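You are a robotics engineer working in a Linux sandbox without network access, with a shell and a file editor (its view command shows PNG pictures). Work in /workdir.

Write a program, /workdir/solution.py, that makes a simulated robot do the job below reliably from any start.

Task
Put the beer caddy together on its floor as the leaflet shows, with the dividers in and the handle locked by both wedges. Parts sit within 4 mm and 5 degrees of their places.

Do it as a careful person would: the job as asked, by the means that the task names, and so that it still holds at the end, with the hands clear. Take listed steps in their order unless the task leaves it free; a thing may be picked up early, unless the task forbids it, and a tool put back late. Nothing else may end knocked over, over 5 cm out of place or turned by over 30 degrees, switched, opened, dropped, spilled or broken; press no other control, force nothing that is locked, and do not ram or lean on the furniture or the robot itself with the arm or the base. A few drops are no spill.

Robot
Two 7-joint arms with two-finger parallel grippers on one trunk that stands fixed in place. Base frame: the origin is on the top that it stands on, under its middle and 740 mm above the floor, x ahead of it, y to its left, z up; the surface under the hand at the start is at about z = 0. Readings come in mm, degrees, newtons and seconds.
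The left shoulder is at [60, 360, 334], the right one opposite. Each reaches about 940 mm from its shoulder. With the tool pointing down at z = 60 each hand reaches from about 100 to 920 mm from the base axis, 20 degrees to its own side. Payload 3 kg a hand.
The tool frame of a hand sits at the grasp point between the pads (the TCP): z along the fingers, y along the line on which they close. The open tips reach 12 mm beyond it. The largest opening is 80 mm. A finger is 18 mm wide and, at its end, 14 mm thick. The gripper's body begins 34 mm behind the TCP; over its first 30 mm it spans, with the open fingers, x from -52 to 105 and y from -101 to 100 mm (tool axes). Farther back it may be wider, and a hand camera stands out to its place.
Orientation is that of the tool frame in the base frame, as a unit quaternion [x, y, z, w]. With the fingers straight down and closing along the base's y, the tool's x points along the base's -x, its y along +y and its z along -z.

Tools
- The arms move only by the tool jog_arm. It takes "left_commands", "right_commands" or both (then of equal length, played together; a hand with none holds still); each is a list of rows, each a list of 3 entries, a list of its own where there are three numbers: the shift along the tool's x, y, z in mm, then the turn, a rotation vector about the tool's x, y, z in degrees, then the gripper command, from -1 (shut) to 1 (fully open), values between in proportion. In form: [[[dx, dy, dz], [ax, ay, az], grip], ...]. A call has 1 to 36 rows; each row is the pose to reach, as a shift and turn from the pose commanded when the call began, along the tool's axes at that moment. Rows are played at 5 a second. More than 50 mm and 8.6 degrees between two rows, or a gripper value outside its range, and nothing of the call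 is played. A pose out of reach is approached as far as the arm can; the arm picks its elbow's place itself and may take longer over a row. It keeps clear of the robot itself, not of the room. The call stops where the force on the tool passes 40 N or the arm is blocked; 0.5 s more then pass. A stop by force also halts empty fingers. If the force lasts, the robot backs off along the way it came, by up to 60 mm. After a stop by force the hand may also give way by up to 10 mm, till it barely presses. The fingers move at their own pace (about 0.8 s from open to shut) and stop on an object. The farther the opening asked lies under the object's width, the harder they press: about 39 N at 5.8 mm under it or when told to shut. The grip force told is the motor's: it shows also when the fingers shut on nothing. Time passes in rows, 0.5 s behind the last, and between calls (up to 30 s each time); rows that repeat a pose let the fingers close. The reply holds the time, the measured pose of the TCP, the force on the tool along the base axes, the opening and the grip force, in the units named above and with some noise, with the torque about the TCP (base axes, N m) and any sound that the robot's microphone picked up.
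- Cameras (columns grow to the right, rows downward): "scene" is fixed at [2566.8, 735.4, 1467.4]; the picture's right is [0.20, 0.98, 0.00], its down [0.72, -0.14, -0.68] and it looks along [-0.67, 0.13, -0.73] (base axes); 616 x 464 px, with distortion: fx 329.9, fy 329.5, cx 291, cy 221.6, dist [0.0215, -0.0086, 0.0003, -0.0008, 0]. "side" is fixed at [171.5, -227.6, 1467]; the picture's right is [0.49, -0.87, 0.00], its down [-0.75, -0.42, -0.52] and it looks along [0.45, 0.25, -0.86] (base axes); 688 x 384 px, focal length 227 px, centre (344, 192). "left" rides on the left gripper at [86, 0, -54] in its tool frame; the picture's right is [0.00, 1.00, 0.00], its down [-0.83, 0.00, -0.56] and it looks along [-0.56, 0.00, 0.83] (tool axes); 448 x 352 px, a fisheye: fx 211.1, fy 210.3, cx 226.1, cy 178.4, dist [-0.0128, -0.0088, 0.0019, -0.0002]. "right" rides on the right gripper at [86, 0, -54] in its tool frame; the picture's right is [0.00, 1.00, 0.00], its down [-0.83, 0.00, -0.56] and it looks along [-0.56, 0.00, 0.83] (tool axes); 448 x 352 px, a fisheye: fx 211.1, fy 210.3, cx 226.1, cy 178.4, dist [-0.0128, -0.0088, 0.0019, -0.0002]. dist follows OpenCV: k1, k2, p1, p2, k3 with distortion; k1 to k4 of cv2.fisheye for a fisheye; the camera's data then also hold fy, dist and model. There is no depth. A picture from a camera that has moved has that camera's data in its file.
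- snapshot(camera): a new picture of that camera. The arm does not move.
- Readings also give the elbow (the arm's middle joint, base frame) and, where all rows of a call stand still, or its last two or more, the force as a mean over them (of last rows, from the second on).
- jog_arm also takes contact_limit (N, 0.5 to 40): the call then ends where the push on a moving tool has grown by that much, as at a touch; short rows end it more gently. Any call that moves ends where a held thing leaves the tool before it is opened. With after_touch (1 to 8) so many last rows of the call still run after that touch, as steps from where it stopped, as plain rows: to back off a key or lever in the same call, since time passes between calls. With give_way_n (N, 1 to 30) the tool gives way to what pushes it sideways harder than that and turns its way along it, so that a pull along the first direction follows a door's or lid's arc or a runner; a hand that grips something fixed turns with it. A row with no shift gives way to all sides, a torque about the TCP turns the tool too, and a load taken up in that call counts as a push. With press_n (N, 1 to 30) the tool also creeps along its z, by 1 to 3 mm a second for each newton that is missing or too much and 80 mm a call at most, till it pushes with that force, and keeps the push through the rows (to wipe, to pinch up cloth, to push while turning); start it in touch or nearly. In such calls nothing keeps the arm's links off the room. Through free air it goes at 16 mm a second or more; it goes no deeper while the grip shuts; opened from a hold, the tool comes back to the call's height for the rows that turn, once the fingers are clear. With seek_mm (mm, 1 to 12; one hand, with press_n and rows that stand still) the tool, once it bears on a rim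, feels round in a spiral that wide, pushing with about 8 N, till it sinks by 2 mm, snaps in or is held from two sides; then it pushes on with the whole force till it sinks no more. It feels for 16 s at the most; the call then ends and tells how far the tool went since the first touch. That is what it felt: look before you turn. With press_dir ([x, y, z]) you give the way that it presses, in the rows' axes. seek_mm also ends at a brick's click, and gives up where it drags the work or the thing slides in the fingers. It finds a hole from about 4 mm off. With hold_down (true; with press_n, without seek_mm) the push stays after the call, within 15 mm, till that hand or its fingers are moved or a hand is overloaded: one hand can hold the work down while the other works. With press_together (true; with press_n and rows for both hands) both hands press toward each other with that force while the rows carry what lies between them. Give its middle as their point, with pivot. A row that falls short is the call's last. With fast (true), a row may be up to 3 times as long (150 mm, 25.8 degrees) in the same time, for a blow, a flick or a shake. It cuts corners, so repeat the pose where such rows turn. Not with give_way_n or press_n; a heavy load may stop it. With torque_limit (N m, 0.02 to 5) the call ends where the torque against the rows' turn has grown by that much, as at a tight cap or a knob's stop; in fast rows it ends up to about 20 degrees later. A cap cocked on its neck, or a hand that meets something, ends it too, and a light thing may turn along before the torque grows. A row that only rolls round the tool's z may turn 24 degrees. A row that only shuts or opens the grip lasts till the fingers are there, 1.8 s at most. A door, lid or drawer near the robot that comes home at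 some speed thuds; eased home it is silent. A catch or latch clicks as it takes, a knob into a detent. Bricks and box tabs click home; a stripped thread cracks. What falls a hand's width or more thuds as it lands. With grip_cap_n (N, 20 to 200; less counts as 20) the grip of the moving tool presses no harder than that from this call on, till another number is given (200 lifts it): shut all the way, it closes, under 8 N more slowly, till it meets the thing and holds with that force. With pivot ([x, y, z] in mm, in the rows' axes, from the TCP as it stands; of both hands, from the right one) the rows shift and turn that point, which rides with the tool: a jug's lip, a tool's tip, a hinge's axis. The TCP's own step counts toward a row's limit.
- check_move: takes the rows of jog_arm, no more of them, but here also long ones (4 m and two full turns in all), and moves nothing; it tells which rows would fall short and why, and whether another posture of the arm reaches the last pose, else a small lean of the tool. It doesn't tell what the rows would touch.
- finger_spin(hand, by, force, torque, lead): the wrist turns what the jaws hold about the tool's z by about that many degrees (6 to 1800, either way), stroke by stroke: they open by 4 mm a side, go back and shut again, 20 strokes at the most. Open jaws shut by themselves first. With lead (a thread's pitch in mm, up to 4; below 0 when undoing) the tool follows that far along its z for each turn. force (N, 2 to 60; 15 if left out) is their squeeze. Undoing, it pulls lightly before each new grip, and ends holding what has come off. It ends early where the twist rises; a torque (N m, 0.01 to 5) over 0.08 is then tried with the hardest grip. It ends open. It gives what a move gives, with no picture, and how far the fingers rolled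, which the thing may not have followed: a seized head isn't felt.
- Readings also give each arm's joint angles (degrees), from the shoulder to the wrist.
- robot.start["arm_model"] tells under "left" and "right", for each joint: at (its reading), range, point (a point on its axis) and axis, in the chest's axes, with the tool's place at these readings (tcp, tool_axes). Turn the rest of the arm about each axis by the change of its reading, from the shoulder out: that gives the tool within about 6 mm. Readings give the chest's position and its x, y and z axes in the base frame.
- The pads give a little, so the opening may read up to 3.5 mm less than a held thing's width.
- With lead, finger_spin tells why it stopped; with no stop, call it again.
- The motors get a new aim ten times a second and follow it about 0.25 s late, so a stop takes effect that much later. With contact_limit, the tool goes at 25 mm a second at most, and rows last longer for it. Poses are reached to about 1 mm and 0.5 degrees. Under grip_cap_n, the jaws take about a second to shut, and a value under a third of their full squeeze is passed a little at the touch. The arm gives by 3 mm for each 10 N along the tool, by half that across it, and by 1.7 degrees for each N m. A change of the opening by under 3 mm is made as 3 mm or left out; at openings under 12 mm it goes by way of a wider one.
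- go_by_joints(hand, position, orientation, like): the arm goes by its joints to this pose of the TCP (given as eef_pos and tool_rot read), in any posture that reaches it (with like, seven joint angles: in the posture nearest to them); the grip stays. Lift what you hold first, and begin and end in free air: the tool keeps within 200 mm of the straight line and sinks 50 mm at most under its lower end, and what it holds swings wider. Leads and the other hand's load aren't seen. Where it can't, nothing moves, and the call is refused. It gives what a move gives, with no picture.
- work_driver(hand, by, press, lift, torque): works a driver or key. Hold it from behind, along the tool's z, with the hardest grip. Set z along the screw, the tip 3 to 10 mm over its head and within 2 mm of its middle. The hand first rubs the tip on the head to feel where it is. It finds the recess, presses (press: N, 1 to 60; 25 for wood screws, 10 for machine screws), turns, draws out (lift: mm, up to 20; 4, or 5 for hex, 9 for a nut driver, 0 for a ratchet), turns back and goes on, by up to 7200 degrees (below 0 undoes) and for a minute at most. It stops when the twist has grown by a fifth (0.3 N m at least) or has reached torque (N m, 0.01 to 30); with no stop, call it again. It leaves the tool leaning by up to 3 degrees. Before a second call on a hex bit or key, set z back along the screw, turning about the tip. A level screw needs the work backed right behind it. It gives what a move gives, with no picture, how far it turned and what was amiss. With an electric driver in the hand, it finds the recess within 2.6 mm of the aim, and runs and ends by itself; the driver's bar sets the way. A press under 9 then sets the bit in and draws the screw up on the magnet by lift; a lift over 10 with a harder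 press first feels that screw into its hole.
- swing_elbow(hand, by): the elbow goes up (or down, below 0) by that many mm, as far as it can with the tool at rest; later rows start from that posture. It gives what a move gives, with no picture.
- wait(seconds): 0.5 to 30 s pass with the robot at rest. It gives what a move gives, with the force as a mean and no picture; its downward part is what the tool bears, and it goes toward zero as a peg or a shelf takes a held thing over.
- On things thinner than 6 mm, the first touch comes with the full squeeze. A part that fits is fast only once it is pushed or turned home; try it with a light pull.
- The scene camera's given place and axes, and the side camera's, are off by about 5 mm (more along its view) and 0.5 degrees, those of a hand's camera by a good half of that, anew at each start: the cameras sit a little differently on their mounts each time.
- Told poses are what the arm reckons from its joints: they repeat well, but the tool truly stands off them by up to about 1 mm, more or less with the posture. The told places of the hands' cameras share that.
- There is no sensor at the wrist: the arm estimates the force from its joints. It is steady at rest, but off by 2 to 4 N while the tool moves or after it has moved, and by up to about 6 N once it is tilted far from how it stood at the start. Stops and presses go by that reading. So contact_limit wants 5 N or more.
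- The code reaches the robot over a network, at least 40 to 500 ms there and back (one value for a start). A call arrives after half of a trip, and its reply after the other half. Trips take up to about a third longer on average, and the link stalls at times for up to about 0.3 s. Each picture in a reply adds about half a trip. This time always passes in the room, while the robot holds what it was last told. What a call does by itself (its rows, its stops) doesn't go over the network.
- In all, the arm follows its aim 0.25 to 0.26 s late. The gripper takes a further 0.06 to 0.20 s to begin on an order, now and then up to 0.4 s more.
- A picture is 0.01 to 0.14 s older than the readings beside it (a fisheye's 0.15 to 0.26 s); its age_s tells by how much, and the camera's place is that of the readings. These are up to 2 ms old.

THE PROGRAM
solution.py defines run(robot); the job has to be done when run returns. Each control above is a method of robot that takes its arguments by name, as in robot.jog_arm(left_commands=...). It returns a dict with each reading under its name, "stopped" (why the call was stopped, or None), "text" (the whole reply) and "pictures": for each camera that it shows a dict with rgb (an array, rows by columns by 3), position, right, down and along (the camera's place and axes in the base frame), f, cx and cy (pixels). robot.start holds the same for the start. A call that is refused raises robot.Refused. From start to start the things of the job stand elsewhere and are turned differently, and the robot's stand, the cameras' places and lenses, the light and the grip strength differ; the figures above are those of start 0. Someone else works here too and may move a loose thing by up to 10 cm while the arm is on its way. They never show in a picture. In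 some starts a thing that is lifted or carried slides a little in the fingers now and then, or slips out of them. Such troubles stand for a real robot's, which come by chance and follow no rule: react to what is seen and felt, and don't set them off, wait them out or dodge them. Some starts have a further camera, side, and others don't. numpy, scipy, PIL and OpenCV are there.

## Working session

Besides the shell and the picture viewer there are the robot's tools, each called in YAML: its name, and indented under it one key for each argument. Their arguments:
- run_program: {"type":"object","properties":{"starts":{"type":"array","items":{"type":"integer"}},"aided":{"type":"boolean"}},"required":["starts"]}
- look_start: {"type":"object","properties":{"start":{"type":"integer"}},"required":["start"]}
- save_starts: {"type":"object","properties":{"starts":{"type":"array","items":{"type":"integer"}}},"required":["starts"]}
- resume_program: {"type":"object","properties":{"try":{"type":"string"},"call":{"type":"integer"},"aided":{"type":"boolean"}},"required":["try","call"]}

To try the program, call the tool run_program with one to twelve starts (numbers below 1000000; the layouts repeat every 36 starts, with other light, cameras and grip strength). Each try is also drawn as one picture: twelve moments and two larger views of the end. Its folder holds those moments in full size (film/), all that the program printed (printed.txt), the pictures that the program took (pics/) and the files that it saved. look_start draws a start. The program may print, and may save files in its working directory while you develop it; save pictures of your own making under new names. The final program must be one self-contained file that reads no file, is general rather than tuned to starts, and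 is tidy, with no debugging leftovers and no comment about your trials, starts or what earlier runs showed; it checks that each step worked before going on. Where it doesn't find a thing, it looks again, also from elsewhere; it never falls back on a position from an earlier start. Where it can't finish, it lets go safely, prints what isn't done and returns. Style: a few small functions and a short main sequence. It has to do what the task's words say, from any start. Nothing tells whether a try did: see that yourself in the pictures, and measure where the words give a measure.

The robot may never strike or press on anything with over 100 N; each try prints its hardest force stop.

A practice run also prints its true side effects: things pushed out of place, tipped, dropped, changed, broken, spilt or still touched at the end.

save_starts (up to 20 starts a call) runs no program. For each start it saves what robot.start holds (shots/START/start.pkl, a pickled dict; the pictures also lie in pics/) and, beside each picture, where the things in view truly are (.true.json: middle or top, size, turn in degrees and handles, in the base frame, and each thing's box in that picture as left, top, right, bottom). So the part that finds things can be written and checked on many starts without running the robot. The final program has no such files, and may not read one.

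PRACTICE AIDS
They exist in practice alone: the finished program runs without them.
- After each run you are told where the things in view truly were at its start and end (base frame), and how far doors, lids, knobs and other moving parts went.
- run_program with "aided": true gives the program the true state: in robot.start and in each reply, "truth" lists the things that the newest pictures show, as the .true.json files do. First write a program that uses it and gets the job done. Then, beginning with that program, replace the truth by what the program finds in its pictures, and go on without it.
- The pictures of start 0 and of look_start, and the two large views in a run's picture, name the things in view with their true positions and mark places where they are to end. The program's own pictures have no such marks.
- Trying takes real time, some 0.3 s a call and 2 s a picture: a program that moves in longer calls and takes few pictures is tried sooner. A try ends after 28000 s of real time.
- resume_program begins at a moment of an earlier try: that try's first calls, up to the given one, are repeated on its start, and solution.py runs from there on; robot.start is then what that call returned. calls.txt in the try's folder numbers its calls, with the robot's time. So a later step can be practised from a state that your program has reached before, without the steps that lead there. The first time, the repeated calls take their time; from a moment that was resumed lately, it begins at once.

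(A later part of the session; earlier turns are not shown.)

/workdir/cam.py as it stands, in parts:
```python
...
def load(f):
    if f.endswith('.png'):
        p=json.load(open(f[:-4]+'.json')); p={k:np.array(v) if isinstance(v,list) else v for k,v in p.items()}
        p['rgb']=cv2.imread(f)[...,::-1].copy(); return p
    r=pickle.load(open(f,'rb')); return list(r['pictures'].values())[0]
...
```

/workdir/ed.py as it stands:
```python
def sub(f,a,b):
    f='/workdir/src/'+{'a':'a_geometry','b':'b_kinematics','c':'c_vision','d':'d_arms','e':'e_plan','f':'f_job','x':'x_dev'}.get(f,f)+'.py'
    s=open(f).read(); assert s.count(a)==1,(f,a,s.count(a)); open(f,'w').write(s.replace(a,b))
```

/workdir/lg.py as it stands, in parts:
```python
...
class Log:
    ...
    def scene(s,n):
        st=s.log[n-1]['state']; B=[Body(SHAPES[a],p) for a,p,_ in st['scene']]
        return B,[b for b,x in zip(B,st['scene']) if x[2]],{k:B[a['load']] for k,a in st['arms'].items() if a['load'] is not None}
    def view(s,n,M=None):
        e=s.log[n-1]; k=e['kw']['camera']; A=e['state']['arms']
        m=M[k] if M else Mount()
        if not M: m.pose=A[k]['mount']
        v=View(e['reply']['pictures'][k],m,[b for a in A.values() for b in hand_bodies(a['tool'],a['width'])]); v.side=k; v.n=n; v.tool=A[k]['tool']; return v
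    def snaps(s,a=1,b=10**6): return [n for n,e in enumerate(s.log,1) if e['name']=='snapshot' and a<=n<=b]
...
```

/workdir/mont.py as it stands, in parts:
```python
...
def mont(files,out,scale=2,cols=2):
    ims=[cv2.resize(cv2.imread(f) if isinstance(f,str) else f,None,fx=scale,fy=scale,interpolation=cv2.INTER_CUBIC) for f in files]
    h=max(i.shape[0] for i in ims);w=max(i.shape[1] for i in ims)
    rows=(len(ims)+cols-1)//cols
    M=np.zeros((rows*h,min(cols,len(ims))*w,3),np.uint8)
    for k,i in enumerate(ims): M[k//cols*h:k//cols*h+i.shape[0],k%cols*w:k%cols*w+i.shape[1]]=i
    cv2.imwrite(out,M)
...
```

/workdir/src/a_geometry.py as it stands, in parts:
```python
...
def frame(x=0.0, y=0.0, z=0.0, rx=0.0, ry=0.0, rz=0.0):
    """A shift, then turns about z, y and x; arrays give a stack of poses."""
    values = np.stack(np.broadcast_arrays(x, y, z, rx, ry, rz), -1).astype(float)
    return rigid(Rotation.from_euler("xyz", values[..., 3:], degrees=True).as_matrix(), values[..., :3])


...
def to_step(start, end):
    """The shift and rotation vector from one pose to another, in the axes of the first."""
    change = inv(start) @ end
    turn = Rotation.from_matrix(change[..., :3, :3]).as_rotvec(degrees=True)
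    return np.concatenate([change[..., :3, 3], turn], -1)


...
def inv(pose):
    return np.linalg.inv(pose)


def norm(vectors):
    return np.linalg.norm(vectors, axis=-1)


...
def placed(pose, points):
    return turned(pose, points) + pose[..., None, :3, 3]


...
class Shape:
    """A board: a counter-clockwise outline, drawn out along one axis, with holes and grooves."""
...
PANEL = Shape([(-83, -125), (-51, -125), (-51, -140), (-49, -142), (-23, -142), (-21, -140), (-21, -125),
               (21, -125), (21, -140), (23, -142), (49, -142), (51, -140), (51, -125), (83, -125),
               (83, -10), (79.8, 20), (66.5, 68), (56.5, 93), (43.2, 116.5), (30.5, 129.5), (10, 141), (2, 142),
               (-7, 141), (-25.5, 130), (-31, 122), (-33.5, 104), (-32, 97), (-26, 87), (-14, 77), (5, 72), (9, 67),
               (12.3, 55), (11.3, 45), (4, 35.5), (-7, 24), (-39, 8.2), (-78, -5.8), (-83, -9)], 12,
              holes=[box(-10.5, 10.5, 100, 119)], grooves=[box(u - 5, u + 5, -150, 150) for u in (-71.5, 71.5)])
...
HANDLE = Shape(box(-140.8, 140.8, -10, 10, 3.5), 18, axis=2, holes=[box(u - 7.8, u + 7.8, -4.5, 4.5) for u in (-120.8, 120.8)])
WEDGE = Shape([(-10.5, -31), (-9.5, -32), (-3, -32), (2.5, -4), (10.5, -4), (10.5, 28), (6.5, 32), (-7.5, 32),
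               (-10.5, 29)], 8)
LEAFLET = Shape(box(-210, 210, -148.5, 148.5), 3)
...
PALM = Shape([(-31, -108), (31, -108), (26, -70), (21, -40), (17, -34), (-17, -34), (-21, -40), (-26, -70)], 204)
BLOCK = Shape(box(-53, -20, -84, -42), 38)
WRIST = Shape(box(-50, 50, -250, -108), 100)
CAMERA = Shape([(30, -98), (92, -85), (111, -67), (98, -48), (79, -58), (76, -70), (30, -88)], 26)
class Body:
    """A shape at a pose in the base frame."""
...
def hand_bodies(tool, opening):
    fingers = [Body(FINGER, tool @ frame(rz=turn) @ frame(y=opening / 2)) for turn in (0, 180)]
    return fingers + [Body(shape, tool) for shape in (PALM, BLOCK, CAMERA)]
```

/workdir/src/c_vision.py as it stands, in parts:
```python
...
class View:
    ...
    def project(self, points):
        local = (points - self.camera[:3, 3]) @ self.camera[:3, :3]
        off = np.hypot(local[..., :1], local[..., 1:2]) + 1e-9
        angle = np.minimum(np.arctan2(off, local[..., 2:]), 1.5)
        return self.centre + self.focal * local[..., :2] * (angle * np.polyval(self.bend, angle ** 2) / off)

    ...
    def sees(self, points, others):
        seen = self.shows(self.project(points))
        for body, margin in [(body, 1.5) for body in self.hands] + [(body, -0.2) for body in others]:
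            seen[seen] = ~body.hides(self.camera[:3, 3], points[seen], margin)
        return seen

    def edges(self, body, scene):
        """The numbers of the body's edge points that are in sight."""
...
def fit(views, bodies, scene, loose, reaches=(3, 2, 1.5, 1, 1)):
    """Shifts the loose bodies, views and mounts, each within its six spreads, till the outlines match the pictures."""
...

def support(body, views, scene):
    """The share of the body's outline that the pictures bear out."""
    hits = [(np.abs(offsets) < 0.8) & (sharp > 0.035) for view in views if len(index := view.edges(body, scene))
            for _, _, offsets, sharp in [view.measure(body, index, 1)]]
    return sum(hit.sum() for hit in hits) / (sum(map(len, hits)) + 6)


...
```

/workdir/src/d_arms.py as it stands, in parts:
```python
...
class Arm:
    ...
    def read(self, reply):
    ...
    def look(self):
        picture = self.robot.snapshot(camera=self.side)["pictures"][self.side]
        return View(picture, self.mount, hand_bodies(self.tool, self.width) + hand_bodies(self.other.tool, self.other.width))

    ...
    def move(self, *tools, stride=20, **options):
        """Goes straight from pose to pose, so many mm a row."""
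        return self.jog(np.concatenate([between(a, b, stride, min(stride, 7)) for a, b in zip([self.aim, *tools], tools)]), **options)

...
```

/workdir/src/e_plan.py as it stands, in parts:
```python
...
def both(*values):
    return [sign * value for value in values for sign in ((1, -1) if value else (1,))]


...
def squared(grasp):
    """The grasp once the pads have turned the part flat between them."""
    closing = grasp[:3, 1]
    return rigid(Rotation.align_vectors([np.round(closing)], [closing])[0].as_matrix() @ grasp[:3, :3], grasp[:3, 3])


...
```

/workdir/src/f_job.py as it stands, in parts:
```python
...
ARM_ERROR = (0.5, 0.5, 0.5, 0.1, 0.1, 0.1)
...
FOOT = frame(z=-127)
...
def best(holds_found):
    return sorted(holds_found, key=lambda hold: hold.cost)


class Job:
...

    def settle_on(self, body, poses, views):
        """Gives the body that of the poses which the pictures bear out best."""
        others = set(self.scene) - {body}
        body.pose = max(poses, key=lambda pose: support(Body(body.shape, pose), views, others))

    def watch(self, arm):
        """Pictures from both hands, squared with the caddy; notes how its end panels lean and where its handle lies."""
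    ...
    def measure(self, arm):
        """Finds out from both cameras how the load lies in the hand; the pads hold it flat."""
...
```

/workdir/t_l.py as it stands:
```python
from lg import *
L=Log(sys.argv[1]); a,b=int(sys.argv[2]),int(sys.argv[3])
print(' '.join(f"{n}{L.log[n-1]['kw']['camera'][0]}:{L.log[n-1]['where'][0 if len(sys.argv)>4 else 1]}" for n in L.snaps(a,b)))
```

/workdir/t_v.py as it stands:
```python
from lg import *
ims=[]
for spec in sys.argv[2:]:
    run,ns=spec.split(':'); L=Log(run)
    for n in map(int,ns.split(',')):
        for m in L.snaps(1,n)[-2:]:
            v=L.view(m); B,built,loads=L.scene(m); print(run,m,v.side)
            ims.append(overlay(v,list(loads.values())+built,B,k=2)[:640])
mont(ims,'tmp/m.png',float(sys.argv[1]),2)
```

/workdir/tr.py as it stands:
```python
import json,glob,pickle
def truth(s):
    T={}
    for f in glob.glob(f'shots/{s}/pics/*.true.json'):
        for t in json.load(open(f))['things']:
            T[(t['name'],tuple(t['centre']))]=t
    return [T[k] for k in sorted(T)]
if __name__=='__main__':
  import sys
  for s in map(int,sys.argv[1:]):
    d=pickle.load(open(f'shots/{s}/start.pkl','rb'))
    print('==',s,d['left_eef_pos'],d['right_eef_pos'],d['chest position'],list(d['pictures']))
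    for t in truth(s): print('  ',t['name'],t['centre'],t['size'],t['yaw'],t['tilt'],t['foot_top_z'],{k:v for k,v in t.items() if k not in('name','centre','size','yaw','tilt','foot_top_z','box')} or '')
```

View /workdir/tmp/m.png

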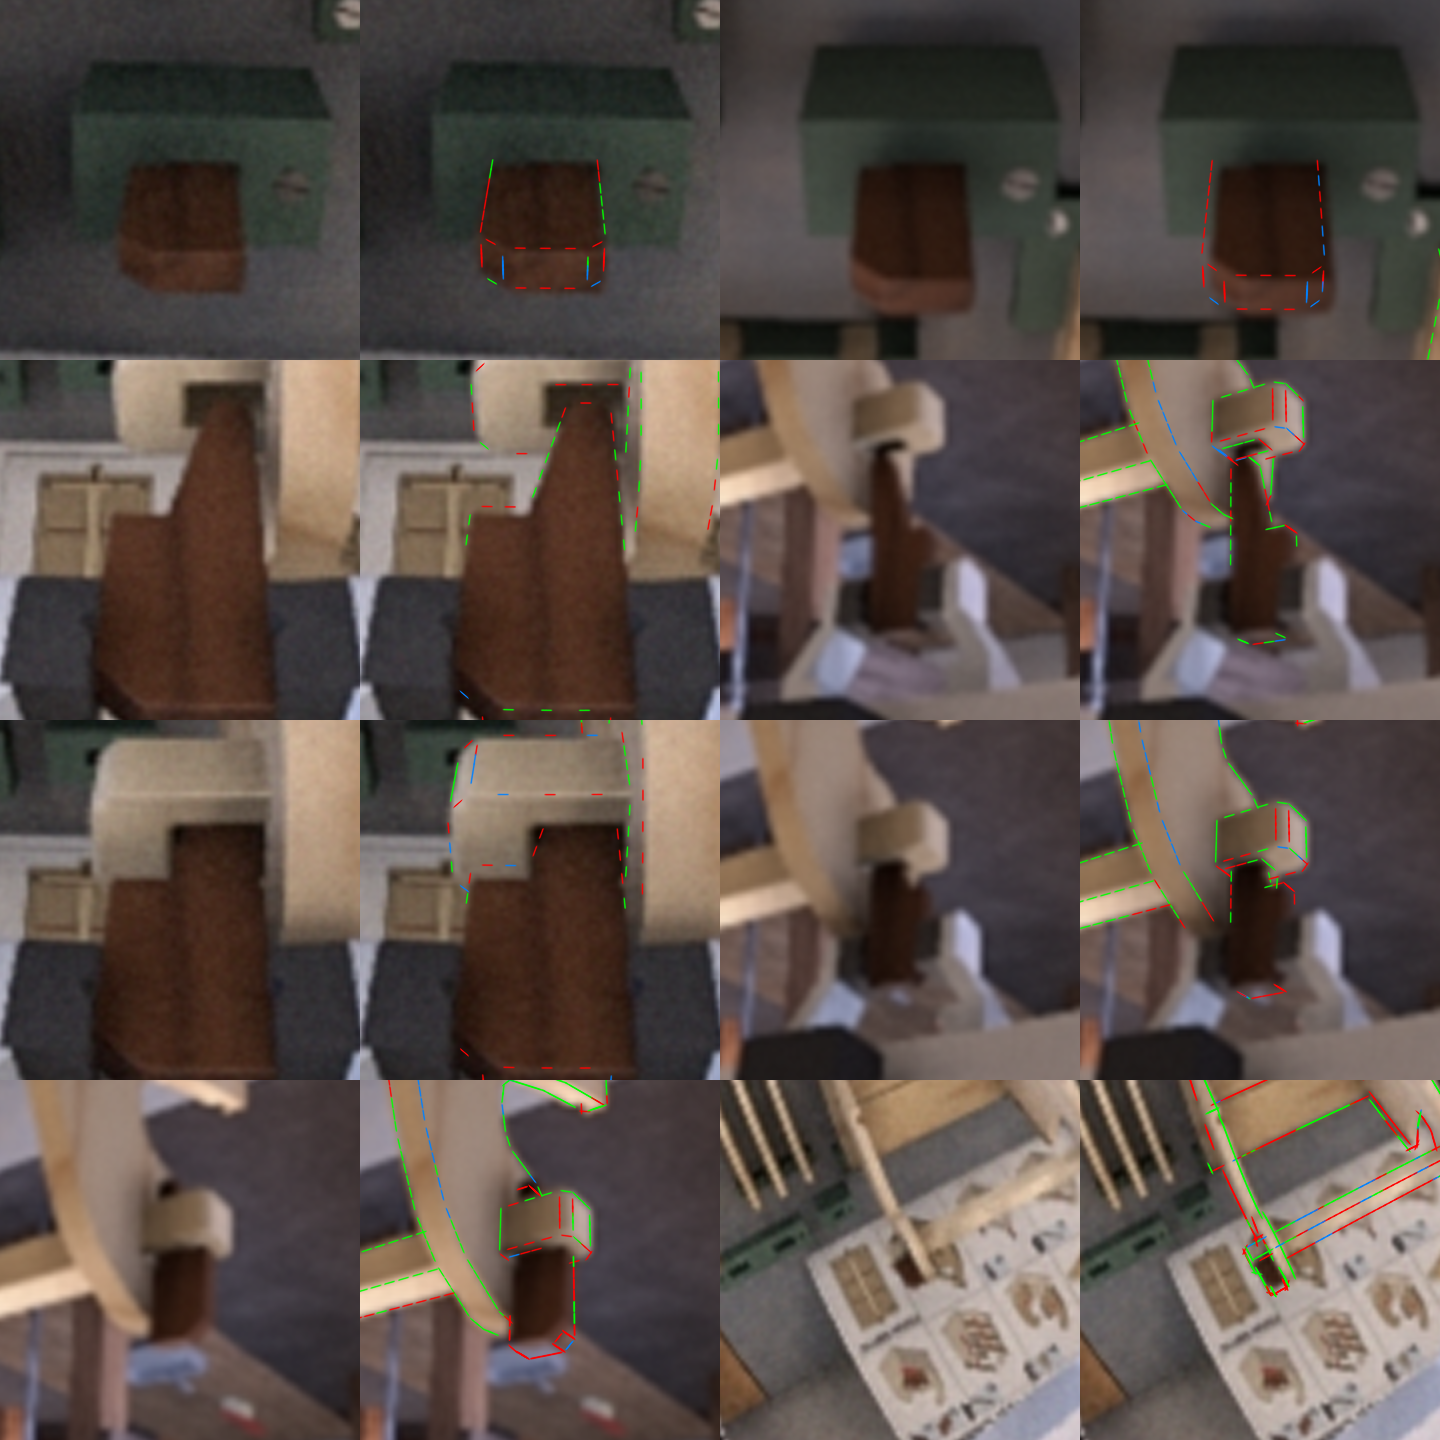

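```bash
cd /workdir && cat > t_x.py <<'EOF'
from lg import *
from tr import truth
print([t for t in truth(6) if 'wedge' in t['name'] or 'handle' in t['name']])
L=Log('016_start6'); ims=[]
def rect(v,T,u0,u1,w0,w1,k=8,outline=None):
    u,w=np.meshgrid(np.arange(u0,u1,1/k),np.arange(w1,w0,-1/k))
    px=v.project(placed(T,np.stack([u,0*u,w],-1))).astype(np.float32)
    im=(np.sqrt(cv2.remap(v.image,px,None,cv2.INTER_CUBIC).clip(0))*380).clip(0,255).astype(np.uint8)[...,::-1].copy()
    for a in range(u0,u1,5):
        for b in range(w0,w1,5): cv2.circle(im,((a-u0)*k,(w1-b)*k),2 if a*b==0 else 1,(0,255,255),-1)
    cv2.polylines(im,[np.int32([((a-u0)*k,(w1-b)*k) for a,b in outline])],True,(0,255,0),1)
    return im
for g,ns,T0 in((265,(275,280),frame(390,-285,36,rz=180)),(407,(416,421),frame(730,-285,36))):
    n=next(j for j in range(g,g+9) if L.log[j-1]['state']['arms'][L.log[g-1]['kw']['camera']]['load'] is not None)
    tool=L.log[n-1]['state']['arms'][L.log[g-1]['kw']['camera']]['tool']; grip=inv(tool)@T0; print(to_step(frame(rx=180,rz=90),inv(grip)))
    for n in ns:
        v=L.view(n); gr=inv(grip); gr[0,3]=0; T=v.tool@inv(squared(gr)); s=np.sign((inv(T)@v.camera)[1,3])
        ims.append(rect(v,T@frame(y=4*s),-20,20,-40,40,outline=WEDGE.outline))
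mont(ims,'tmp/m.png',1,4)
EOF
python t_x.py
```

```text
[{'name': 'handle bar', 'centre': [569.0, -6.0, 9.0], 'size': [282.0, 20.0, 18.0], 'yaw': -170.0, 'tilt': 0, 'foot_top_z': [0.0, 18.0], 'box': [170, -1, 223, 139]}, {'name': 'walnut wedge', 'centre': [390.0, -285.0, 36.0], 'size': [21.0, 8.0, 64.0], 'yaw': -180.0, 'tilt': 0, 'foot_top_z': [4.0, 68.0], 'box': [50, -1, 80, 28]}, {'name': 'walnut wedge', 'centre': [730.0, -285.0, 36.0], 'size': [21.0, 8.0, 64.0], 'yaw': 0.0, 'tilt': 0, 'foot_top_z': [4.0, 68.0], 'box': [81, 150, 94, 164]}]
[   1.     -0.2   -25.3    12.37    0.   -178.03]
[   0.2     1.    -25.7    -6.     -0.25 -176.49]
```

View /workdir/tmp/m.png

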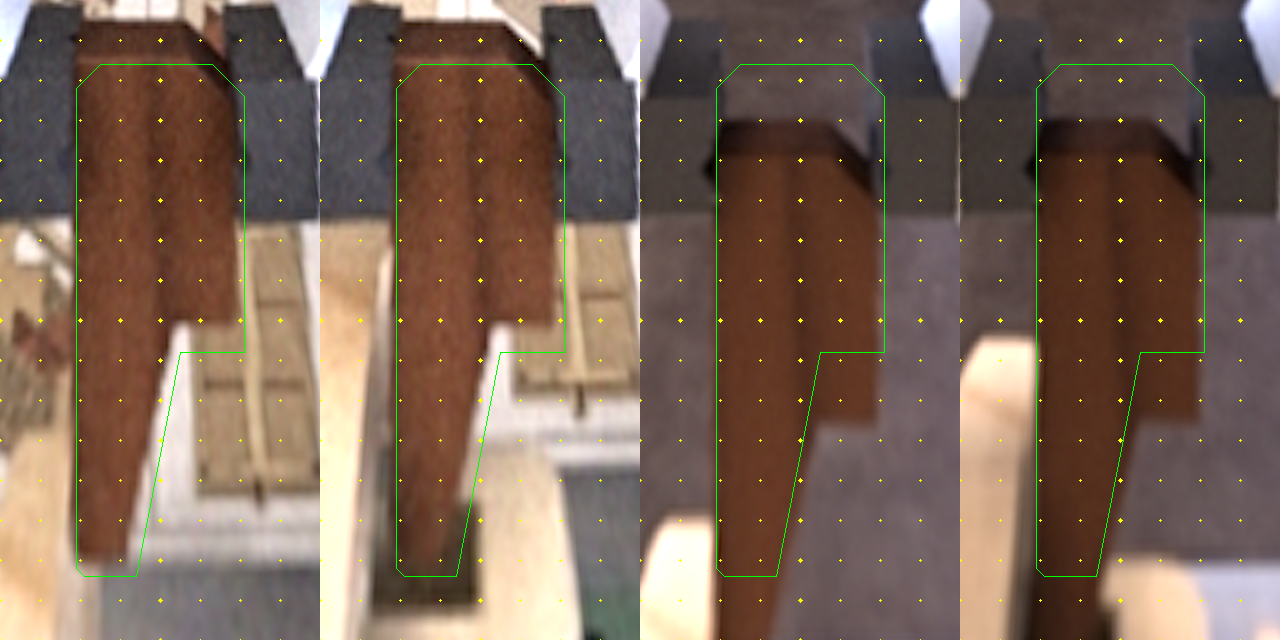

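```bash
cd /workdir && cat > rect.py <<'EOF'
from lg import *
def rect(v,T,u0,u1,w0,w1,k=8,outlines=(),gain=300):
    u,w=np.meshgrid(np.arange(u0,u1,1/k),np.arange(w1,w0,-1/k))
    px=v.project(placed(T,np.stack([u,0*u,w],-1))).astype(np.float32)
    im=(np.sqrt(cv2.remap(v.image,px,None,cv2.INTER_CUBIC).clip(0))*gain).clip(0,255).astype(np.uint8)[...,::-1].copy()
    for a in range(u0,u1,5):
        for b in range(w0,w1,5): cv2.circle(im,((a-u0)*k,(w1-b)*k),2 if a%20==0 or b==0 else 1,(255,0,0),-1)
    for o in outlines: cv2.polylines(im,[np.int32([((a-u0)*k,(w1-b)*k) for a,b in o])],True,(0,255,0),1)
    return im
EOF
cat > t_x.py <<'EOF'
from rect import *
L=Log('016_start6'); ims=[]
for n,end in((275,-1),(416,1),(227-1,-1),(227-1,1),(138,1),(138,-1)):
    n=L.snaps(n)[0]; v=L.view(n); B,built,_=L.scene(n+2); h=[b for b in B if b.shape is HANDLE][0]
    fit([v],[h],B,{h:(2,2,.1,.05,.05,.3)},(4,3,2,1,1))
    P=h.pose if h.pose[0,0]*end>0 else h.pose@frame(rz=180)
    if P[2,2]<0: P=P@frame(rx=180)
    ims.append(rect(v,P@frame(z=9,rx=-90),100,145,-15,15,12,[HANDLE.outline]+HANDLE.holes)); print((inv(P)@v.camera)[:3,3])
mont(ims,'tmp/m.png',1,2)
EOF
python t_x.py
```

```text
[127.02 -79.08 177.43]
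[128.58 -88.63 164.56]
[-75.23   1.29 136.78]
[ 75.23  -1.29 136.78]
[-64.23  -0.04 123.09]
[ 64.23   0.04 123.09]
```

View /workdir/tmp/m.png

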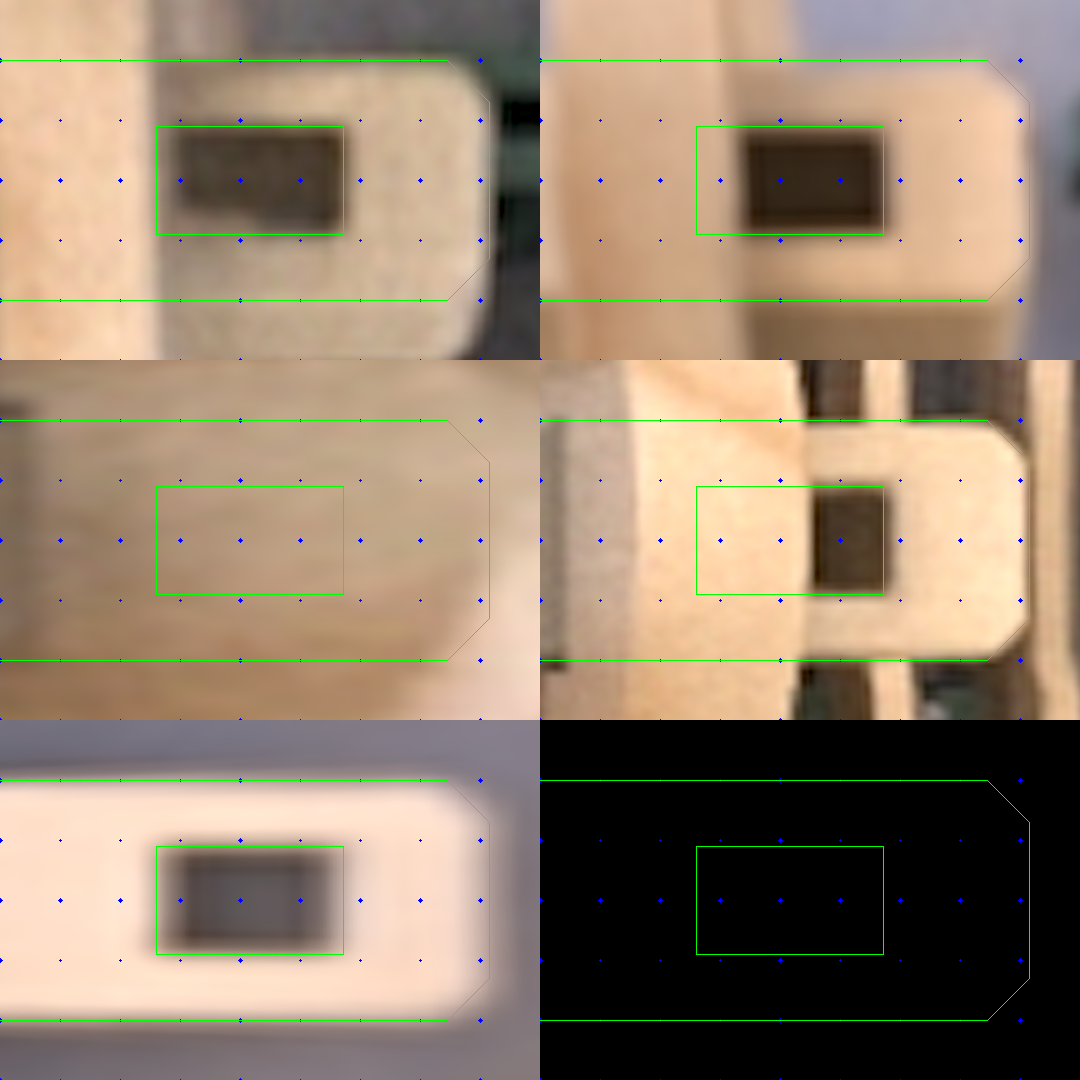

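```bash
cd /workdir && ls -R start0 | head -20; ls; grep -ril "place" shots/0 start0 2>/dev/null | head; python - <<'EOF'
import json,glob
for f in glob.glob('/workdir/shots/0/pics/*.true.json')[:1]: print(f, open(f).read()[:300].replace('\n',' '))
names=set()
for f in glob.glob('/workdir/shots/*/pics/*.true.json'):
    d=json.load(open(f)); d=d if isinstance(d,list) else d.get('things',d)
    for t in d: names|={(t['name'],tuple(t.keys()))}
print(names)
EOF
```

```text
start0:
pics

start0/pics:
000_left.json
000_left.png
000_right.json
000_right.png
000_scene.json
000_scene.png
000_side.json
000_side.png
build.py
cam.py
dev.py
ed.py
f2.sh
fake.py
lg.py
lib0.py
mont.py
p.sh
pics
rect.py
runs
shots
solution.py
src
start0
t_b.py
t_b2.py
t_b3.py
t_ba.py
t_c.py
t_cl.py
t_col.py
t_diag.py
t_fake.py
t_fit.py
t_h.py
t_kin.py
t_l.py
t_leaf.py
t_m.py
t_m2.py
t_me.py
t_pk.py
t_plan.py
t_pole.py
t_r.py
t_r2.py
t_ref.py
t_s.py
t_search.py
t_sh.py
t_show.py
t_sl.py
t_st.py
t_v.py
t_views.py
t_w.py
t_x.py
t_z.py
tmp
tr.py
tr2.py
shots/0/start.pkl
/workdir/shots/0/pics/000_side.true.json {"time_s": 0.0, "things": [{"name": "end panel", "centre": [850.0, -300.0, 145.0], "size": [12.0, 166.0, 284.0], "yaw": 90.0, "tilt": 0, "foot_top_z": [3.0, 287.0], "box": [398, 212, 416, 243]}, {"name": "side slat", "centre": [819.0, -131.0, 20.0], "size": [215.0, 9.0, 38.0], "yaw": -90.0, "tilt": 
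{('walnut wedge', ('name', 'centre', 'size', 'yaw', 'tilt', 'foot_top_z', 'box')), ('long divider', ('name', 'centre', 'size', 'yaw', 'tilt', 'foot_top_z')), ('short divider', ('name', 'centre', 'size', 'yaw', 'tilt', 'foot_top_z')), ('side slat', ('name', 'centre', 'size', 'yaw', 'tilt', 'foot_top_z')), ('handle bar', ('name', 'centre', 'size', 'yaw', 'tilt', 'foot_top_z', 'box')), ('long divider', ('name', 'centre', 'size', 'yaw', 'tilt', 'foot_top_z', 'box')), ('short divider', ('name', 'centre', 'size', 'yaw', 'tilt', 'foot_top_z', 'box')), ('end panel', ('name', 'centre', 'size', 'yaw', 'tilt', 'foot_top_z', 'box')), ('walnut wedge', ('name', 'centre', 'size', 'yaw', 'tilt', 'foot_top_z')), ('caddy leaflet', ('name', 'centre', 'size', 'yaw', 'tilt', 'foot_top_z', 'box')), ('side slat', ('name', 'centre', 'size', 'yaw', 'tilt', 'foot_top_z', 'box')), ('caddy floor', ('name', 'centre', 'size', 'yaw', 'tilt', 'foot_top_z', 'box'))}
```

View /workdir/start0/pics/000_side.png

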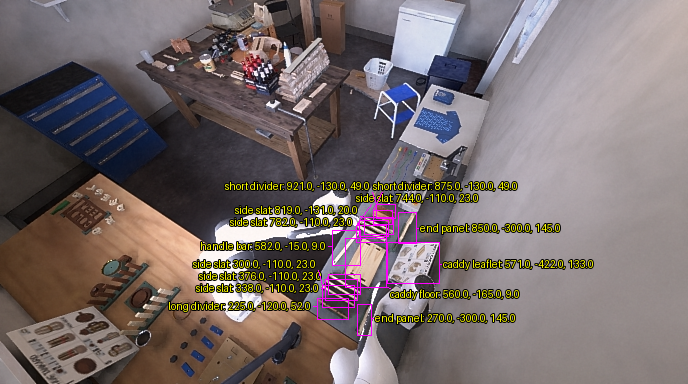

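```bash
cd /workdir && python - <<'EOF'
import json,glob
print({tuple(json.load(open(f)).keys()) for f in glob.glob('/workdir/shots/*/pics/*.true.json')})
EOF
cat > t_x.py <<'EOF'
from rect import *
ims=[]
for run,n in(('016_start6',344),('016_start6',407),('016_start9',368),('016_start6',30)):
    L=Log(run); best=None
    for n in L.snaps():
        B,_,_=L.scene(max(n,70)); lf=[b for b in B if b.shape is LEAFLET][0]; v=L.view(n)
        P=placed(lf.pose,np.array([(x,0,z) for x in(-200,-100,0,100) for z in(-140,-80,-20)],float))
        if v.sees(P,[b for b in B if b is not lf]).all():
            a=cv2.contourArea(cv2.convexHull(v.project(P).astype(np.float32)))
            if not best or a>best[0]: best=(a,n,v,lf)
    print(best[:2]); v,lf=best[2:]
    u,w=np.meshgrid(np.arange(215,-215,-1/3),np.arange(0,-150,-1/3)); px=v.project(placed(lf.pose,np.stack([u,0*u,w],-1))).astype(np.float32)
    ims.append((np.sqrt(cv2.remap(v.image,px,None,cv2.INTER_CUBIC).clip(0))*300).clip(0,255).astype(np.uint8)[...,::-1].copy())
    if len(ims)==1: continue
mont(ims[1:3],'tmp/m.png',1,1)
EOF
python t_x.py
```

```text
{('time_s', 'things')}
(10592.502230496786, 134)
(10592.502230496786, 134)
(11785.442159110331, 341)
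(10592.502230496786, 134)
```

View /workdir/tmp/m.png

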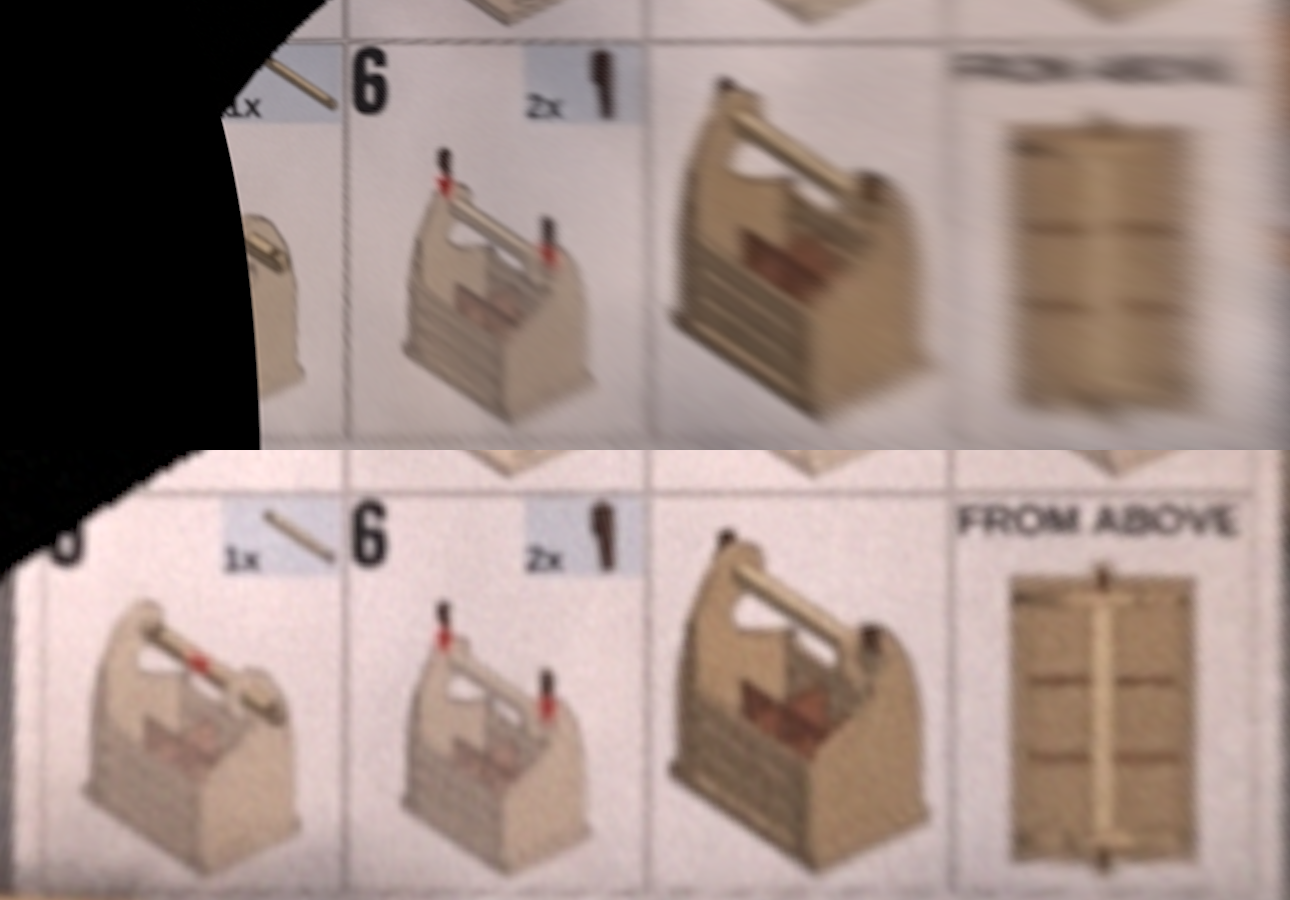

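```bash
cd /workdir && python t_l.py 016_start8 134 225; python t_v.py 0.75 016_start8:160,166,222 016_start9:170
```

```text
134r:check 140r:mount 150r:measure 151l:measure 155r:measure 156l:measure 160r:measure 161l:measure 165r:measure 166l:measure 171r:measure 172l:measure 177r:measure 178l:measure 183r:measure 184l:measure 188r:measure 189l:measure 194r:measure 195l:measure 200r:measure 201l:measure 206r:measure 207l:measure 212r:measure 213l:measure 218r:measure 219l:measure 224r:measure 225l:measure
016_start8 156 left
016_start8 160 right
016_start8 165 right
016_start8 166 left
016_start8 218 right
016_start8 219 left
016_start9 166 left
016_start9 170 right
```

View /workdir/tmp/m.png

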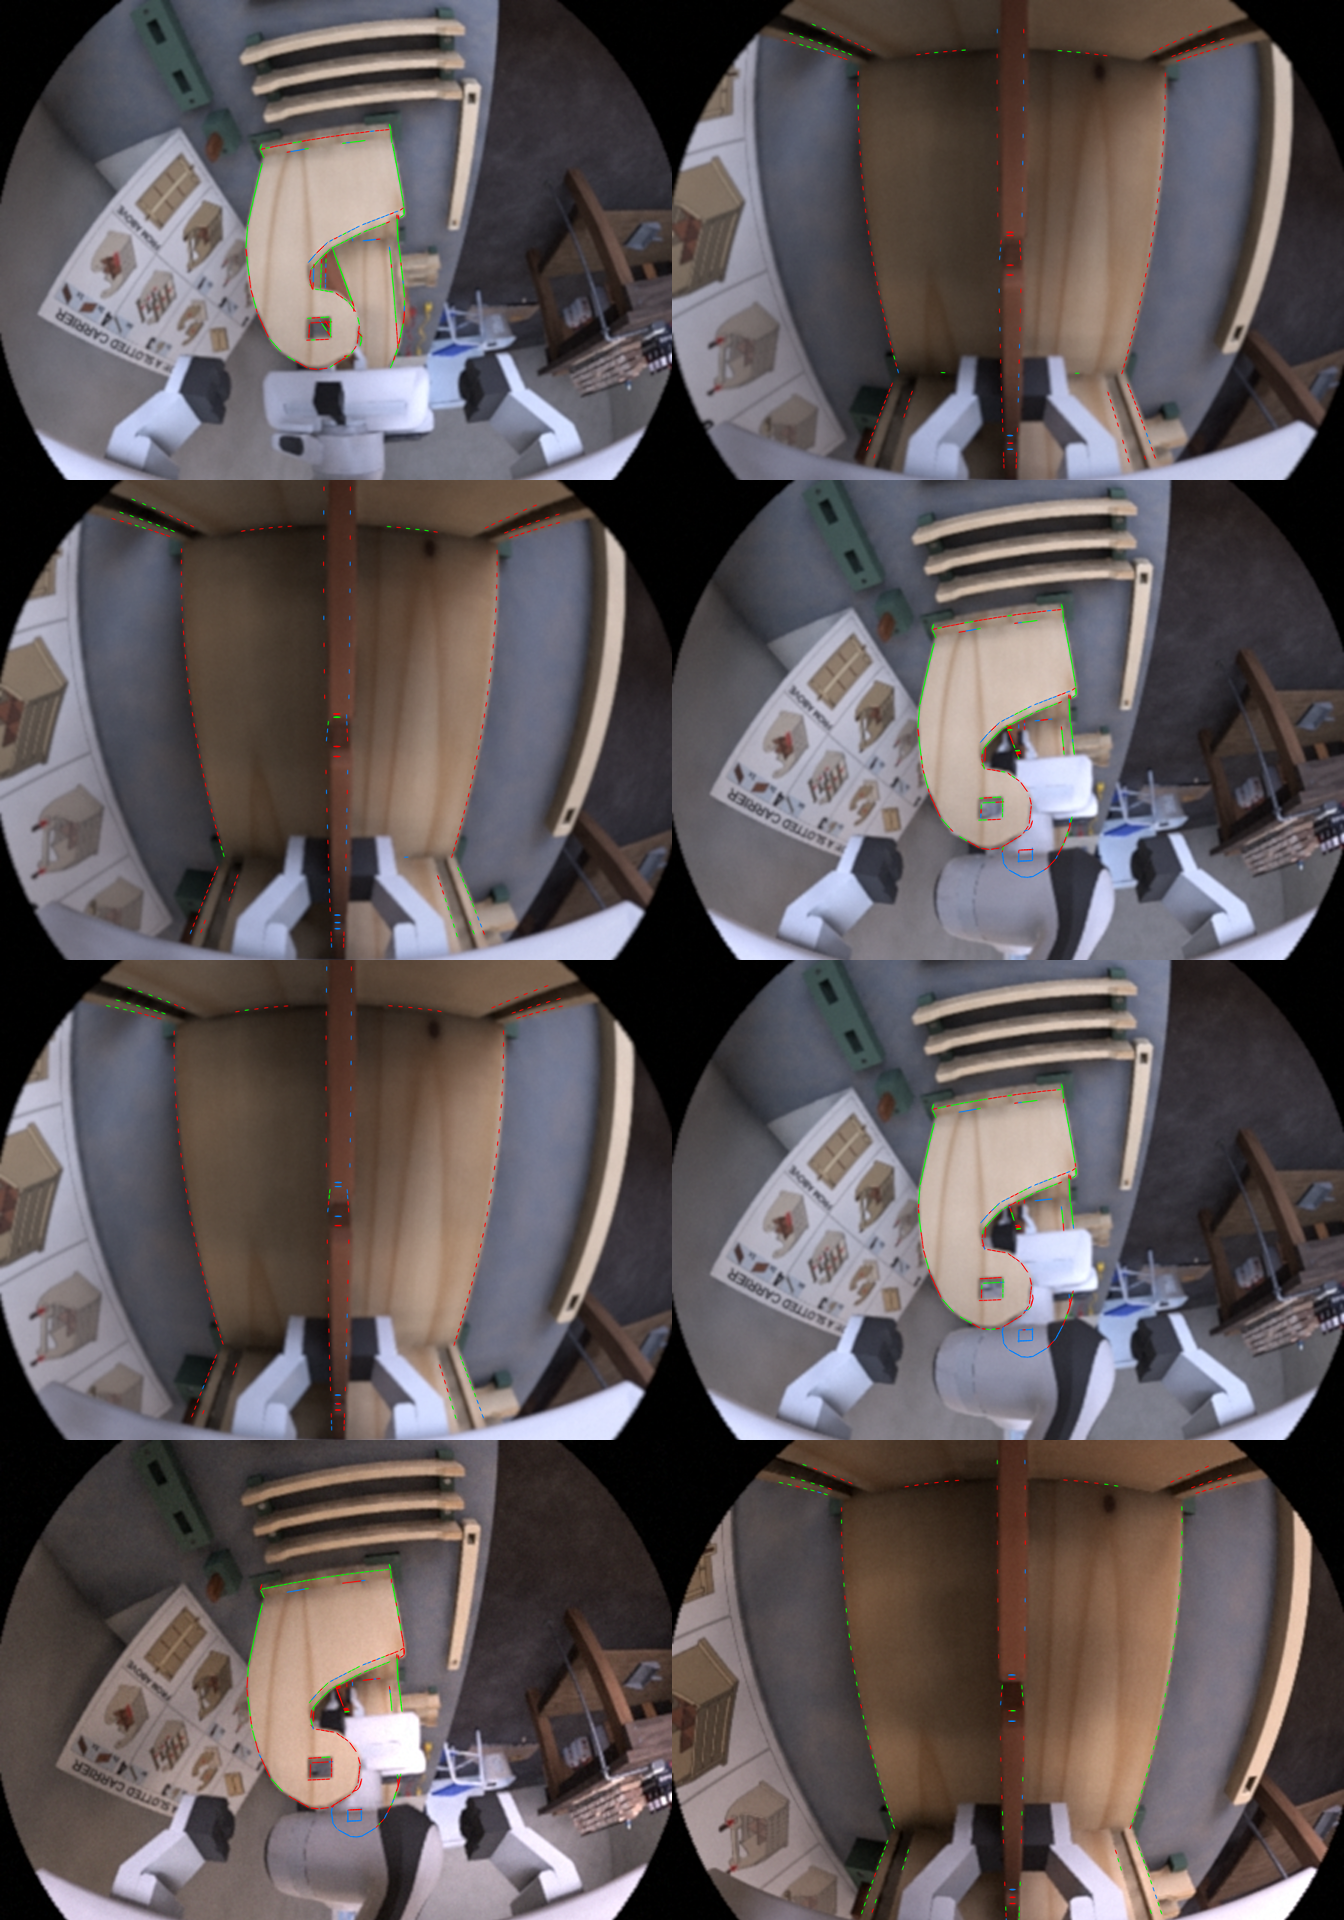

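```bash
cd /workdir && python - <<'EOF'
from ed import sub
sub('a',"""WEDGE = Shape([(-10.5, -31), (-9.5, -32), (-3, -32), (2.5, -4), (10.5, -4), (10.5, 28), (6.5, 32), (-7.5, 32),
               (-10.5, 29)], 8)""","""WEDGE = Shape([(-10.5, -31), (-9.5, -32), (-3.6, -32), (2.6, -0.3), (10.5, -0.3), (10.5, 27.3), (5.8, 32), (-10.5, 32)], 8)""")
sub('a',"for shape in (PALM, BLOCK, CAMERA)]","for shape in (PALM, BLOCK, CAMERA)]")
sub('c','''def support(body, views, scene):
    """The share of the body's outline that the pictures bear out."""
    hits = [(np.abs(offsets) < 0.8) & (sharp > 0.035) for view in views if len(index := view.edges(body, scene))
            for _, _, offsets, sharp in [view.measure(body, index, 1)]]
    return sum(hit.sum() for hit in hits) / (sum(map(len, hits)) + 6)
''','''def tally(body, views, scene):
    """For each edge point: in how many pictures it should show, and in how many it does."""
    due, found = np.zeros((2, len(body.shape.points)))
    for view in views:
        if len(index := view.edges(body, scene)):
            _, _, offsets, sharp = view.measure(body, index, 1)
            due[index] += 1
            found[index] += (np.abs(offsets) < 0.8) & (sharp > 0.035)
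    return due, found


def support(body, views, scene):
    """The share of the body's outline that the pictures bear out."""
    due, found = tally(body, views, scene)
    return found.sum() / (due.sum() + 6)


def settle_on(body, poses, views, scene):
    """Gives the body that pose of a row which the pictures bear out best, in doubt the first; edges count by how far they move."""
    shape, others = body.shape, set(scene) - {body}
    moves = norm(np.cross(placed(inv(poses[0]) @ poses[-1], shape.points) - shape.points, shape.along))
    scores = np.array([(found - 0.3 * due) @ moves for due, found in (tally(Body(shape, pose), views, others) for pose in poses)])
    scores[0] += 2 * moves.max()
    body.pose = poses[scores.argmax()]
    return scores / moves.max()
''')
sub('f','''    def settle_on(self, body, poses, views):
        """Gives the body that of the poses which the pictures bear out best."""
        others = set(self.scene) - {body}
        body.pose = max(poses, key=lambda pose: support(Body(body.shape, pose), views, others))

''','')
s=open('src/f_job.py').read()
import re
s=re.sub(r"self\.settle_on\((.*), views\)",r"settle_on(\1, views, self.scene)",s); open('src/f_job.py','w').write(s)
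sub('d',"hand_bodies(self.tool, self.width) + hand_bodies(self.other.tool, self.other.width))","[Body(WRIST, self.other.tool)] + hand_bodies(self.tool, self.width) + hand_bodies(self.other.tool, self.other.width))")
EOF
sed -i "s/for b in hand_bodies(a\['tool'\],a\['width'\])\]); v.side/for b in hand_bodies(a['tool'],a['width'])]+[Body(WRIST,a['tool']) for j,a in A.items() if j!=k]); v.side/" lg.py
cat > t_h2.py <<'EOF'
from lg import *
for run in sys.argv[1:]:
    L=Log(run); S=[n for n in L.snaps() if L.log[n-1]['where'][1] in('centre_handle',)]
    for n in S[::2]:
        V=[L.view(n),L.view(n+1)]; B,built,_=L.scene(n); homes={B[k]:p for k,p in L.log[n-1]['state']['homes'].items()}; out=[]
        A=L.log[n-1]['state']['arms'][V[0].side]; t0=time.time()
        for b,h in homes.items():
            if b.shape is PANEL:
                c=np.array(both(*np.arange(0,4.1,.25))); s=settle_on(b,h@FOOT@frame(rx=c)@inv(FOOT),V,B); k=s.argmax(); out.append(f'{(b.pose-h)[0]@(0,0,109.5,1):5.1f} ({s[k]:.0f}/{s[abs(c-c[k])>.9].max():.0f})')
            if b.shape is HANDLE:
                b.pose=h; fit(V,[x for x in built if x.shape is not WEDGE],B,{v:ARM_ERROR for v in V}|{b:(.01,.3,.1,.05,.05,.1)},(2,1.5,1))
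                c=np.array(both(*np.arange(0,30,.7))); s=settle_on(b,b.pose@frame(x=c),V,[x for x in B if x.shape is not WEDGE]); k=s.argmax(); out.append(f'H {c[k]:5.1f} ({s[k]:.0f}/{s[abs(c-c[k])>2.5].max():.0f})')
        print(run,n,f"x {A['tool'][0,3]:.1f} w {A['width']:.0f}",*out,f'{time.time()-t0:.1f}s')
EOF
python t_h2.py 016_start6 016_start7 016_start9
```

```text
016_start6 195 x 411.6 w 80   0.0 (47/-15)  -1.0 (80/-12) H -20.3 (9/3) 1.2s
016_start6 204 x 580.1 w 19   1.0 (34/18)  -7.2 (21/8) H -12.6 (11/9) 1.2s
016_start6 211 x 565.1 w 80   1.0 (42/28)   0.0 (62/29) H -14.7 (11/11) 1.2s
016_start6 219 x 580.2 w 19   1.0 (35/20)  -7.2 (21/12) H  -2.1 (12/11) 1.0s
016_start6 226 x 564.6 w 80  -1.0 (57/19)   0.0 (76/34) H   0.0 (16/10) 1.1s
016_start6 308 x 432.7 w 80   1.0 (97/31)   0.0 (70/-17) H   0.0 (11/9) 1.3s
016_start6 316 x 581.0 w 19  -6.2 (42/10)   0.0 (41/-10) H  -7.0 (7/3) 1.1s
016_start6 323 x 564.4 w 80  -1.0 (61/24)   0.0 (90/10) H  28.0 (8/7) 1.2s
016_start6 331 x 579.9 w 19   2.1 (39/15)   0.0 (44/-8) H   0.0 (11/1) 1.2s
016_start6 338 x 564.3 w 80   1.0 (60/17)   0.0 (92/13) H   0.0 (12/6) 1.2s
016_start6 450 x 688.1 w 80   0.0 (55/10)  -2.1 (73/18) H -13.3 (16/9) 1.2s
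016_start6 458 x 580.2 w 19  -5.2 (57/33)   1.0 (56/10) H -12.6 (13/10) 1.1s
016_start6 465 x 580.0 w 80  -3.1 (80/15)   1.0 (54/17) H  -7.7 (11/10) 1.1s
016_start6 473 x 580.5 w 19   2.1 (55/17)   4.1 (30/22) H -13.3 (19/19) 1.0s
016_start6 480 x 564.3 w 80   0.0 (65/10)   7.2 (57/19) H  11.2 (18/14) 1.1s
016_start6 488 x 540.7 w 19  -9.3 (42/24)   1.0 (56/8) H   1.4 (16/16) 1.0s
016_start6 495 x 556.1 w 80   0.0 (70/20)   1.0 (66/5) H -12.6 (11/8) 1.1s
016_start6 503 x 579.9 w 19  -3.1 (55/22)   2.1 (56/16) H -11.9 (10/10) 1.3s
016_start7 196 x 411.5 w 80  -2.1 (52/-6)   1.0 (55/-1) H -29.4 (4/2) 1.2s
016_start7 205 x 579.8 w 20   1.0 (45/5)  -1.0 (38/25) H -17.5 (7/6) 1.1s
016_start7 212 x 564.2 w 80   1.0 (87/28)  -1.0 (84/23) H -16.8 (9/6) 1.1s
016_start7 220 x 579.7 w 20   2.1 (57/11)  -1.0 (39/27) H  -9.8 (11/8) 1.0s
016_start7 227 x 564.5 w 80   1.0 (66/19)   0.0 (94/22) H  -9.8 (11/11) 1.1s
016_start7 235 x 579.7 w 20   8.3 (39/3)  -3.1 (37/26) H  -0.7 (14/11) 1.0s
016_start7 242 x 564.0 w 80   1.0 (77/15)  -1.0 (101/32) H   7.0 (10/8) 1.1s
016_start7 250 x 579.5 w 20   0.0 (32/23)   1.0 (42/35) H   0.0 (14/9) 1.1s
016_start9 332 x 413.5 w 80   0.0 (67/-12)   4.1 (86/-11) H -21.0 (7/1) 1.3s
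016_start9 341 x 580.1 w 20   9.3 (48/7)  10.3 (46/29) H  16.8 (9/6) 1.0s
016_start9 348 x 564.4 w 80  -1.0 (49/29)  -1.0 (88/24) H -14.0 (9/8) 1.2s
016_start9 356 x 579.8 w 20   9.3 (42/11)  -1.0 (44/28) H   0.0 (12/7) 1.3s
016_start9 363 x 564.5 w 80   0.0 (76/16)  -1.0 (87/31) H   0.0 (11/8) 1.4s
```

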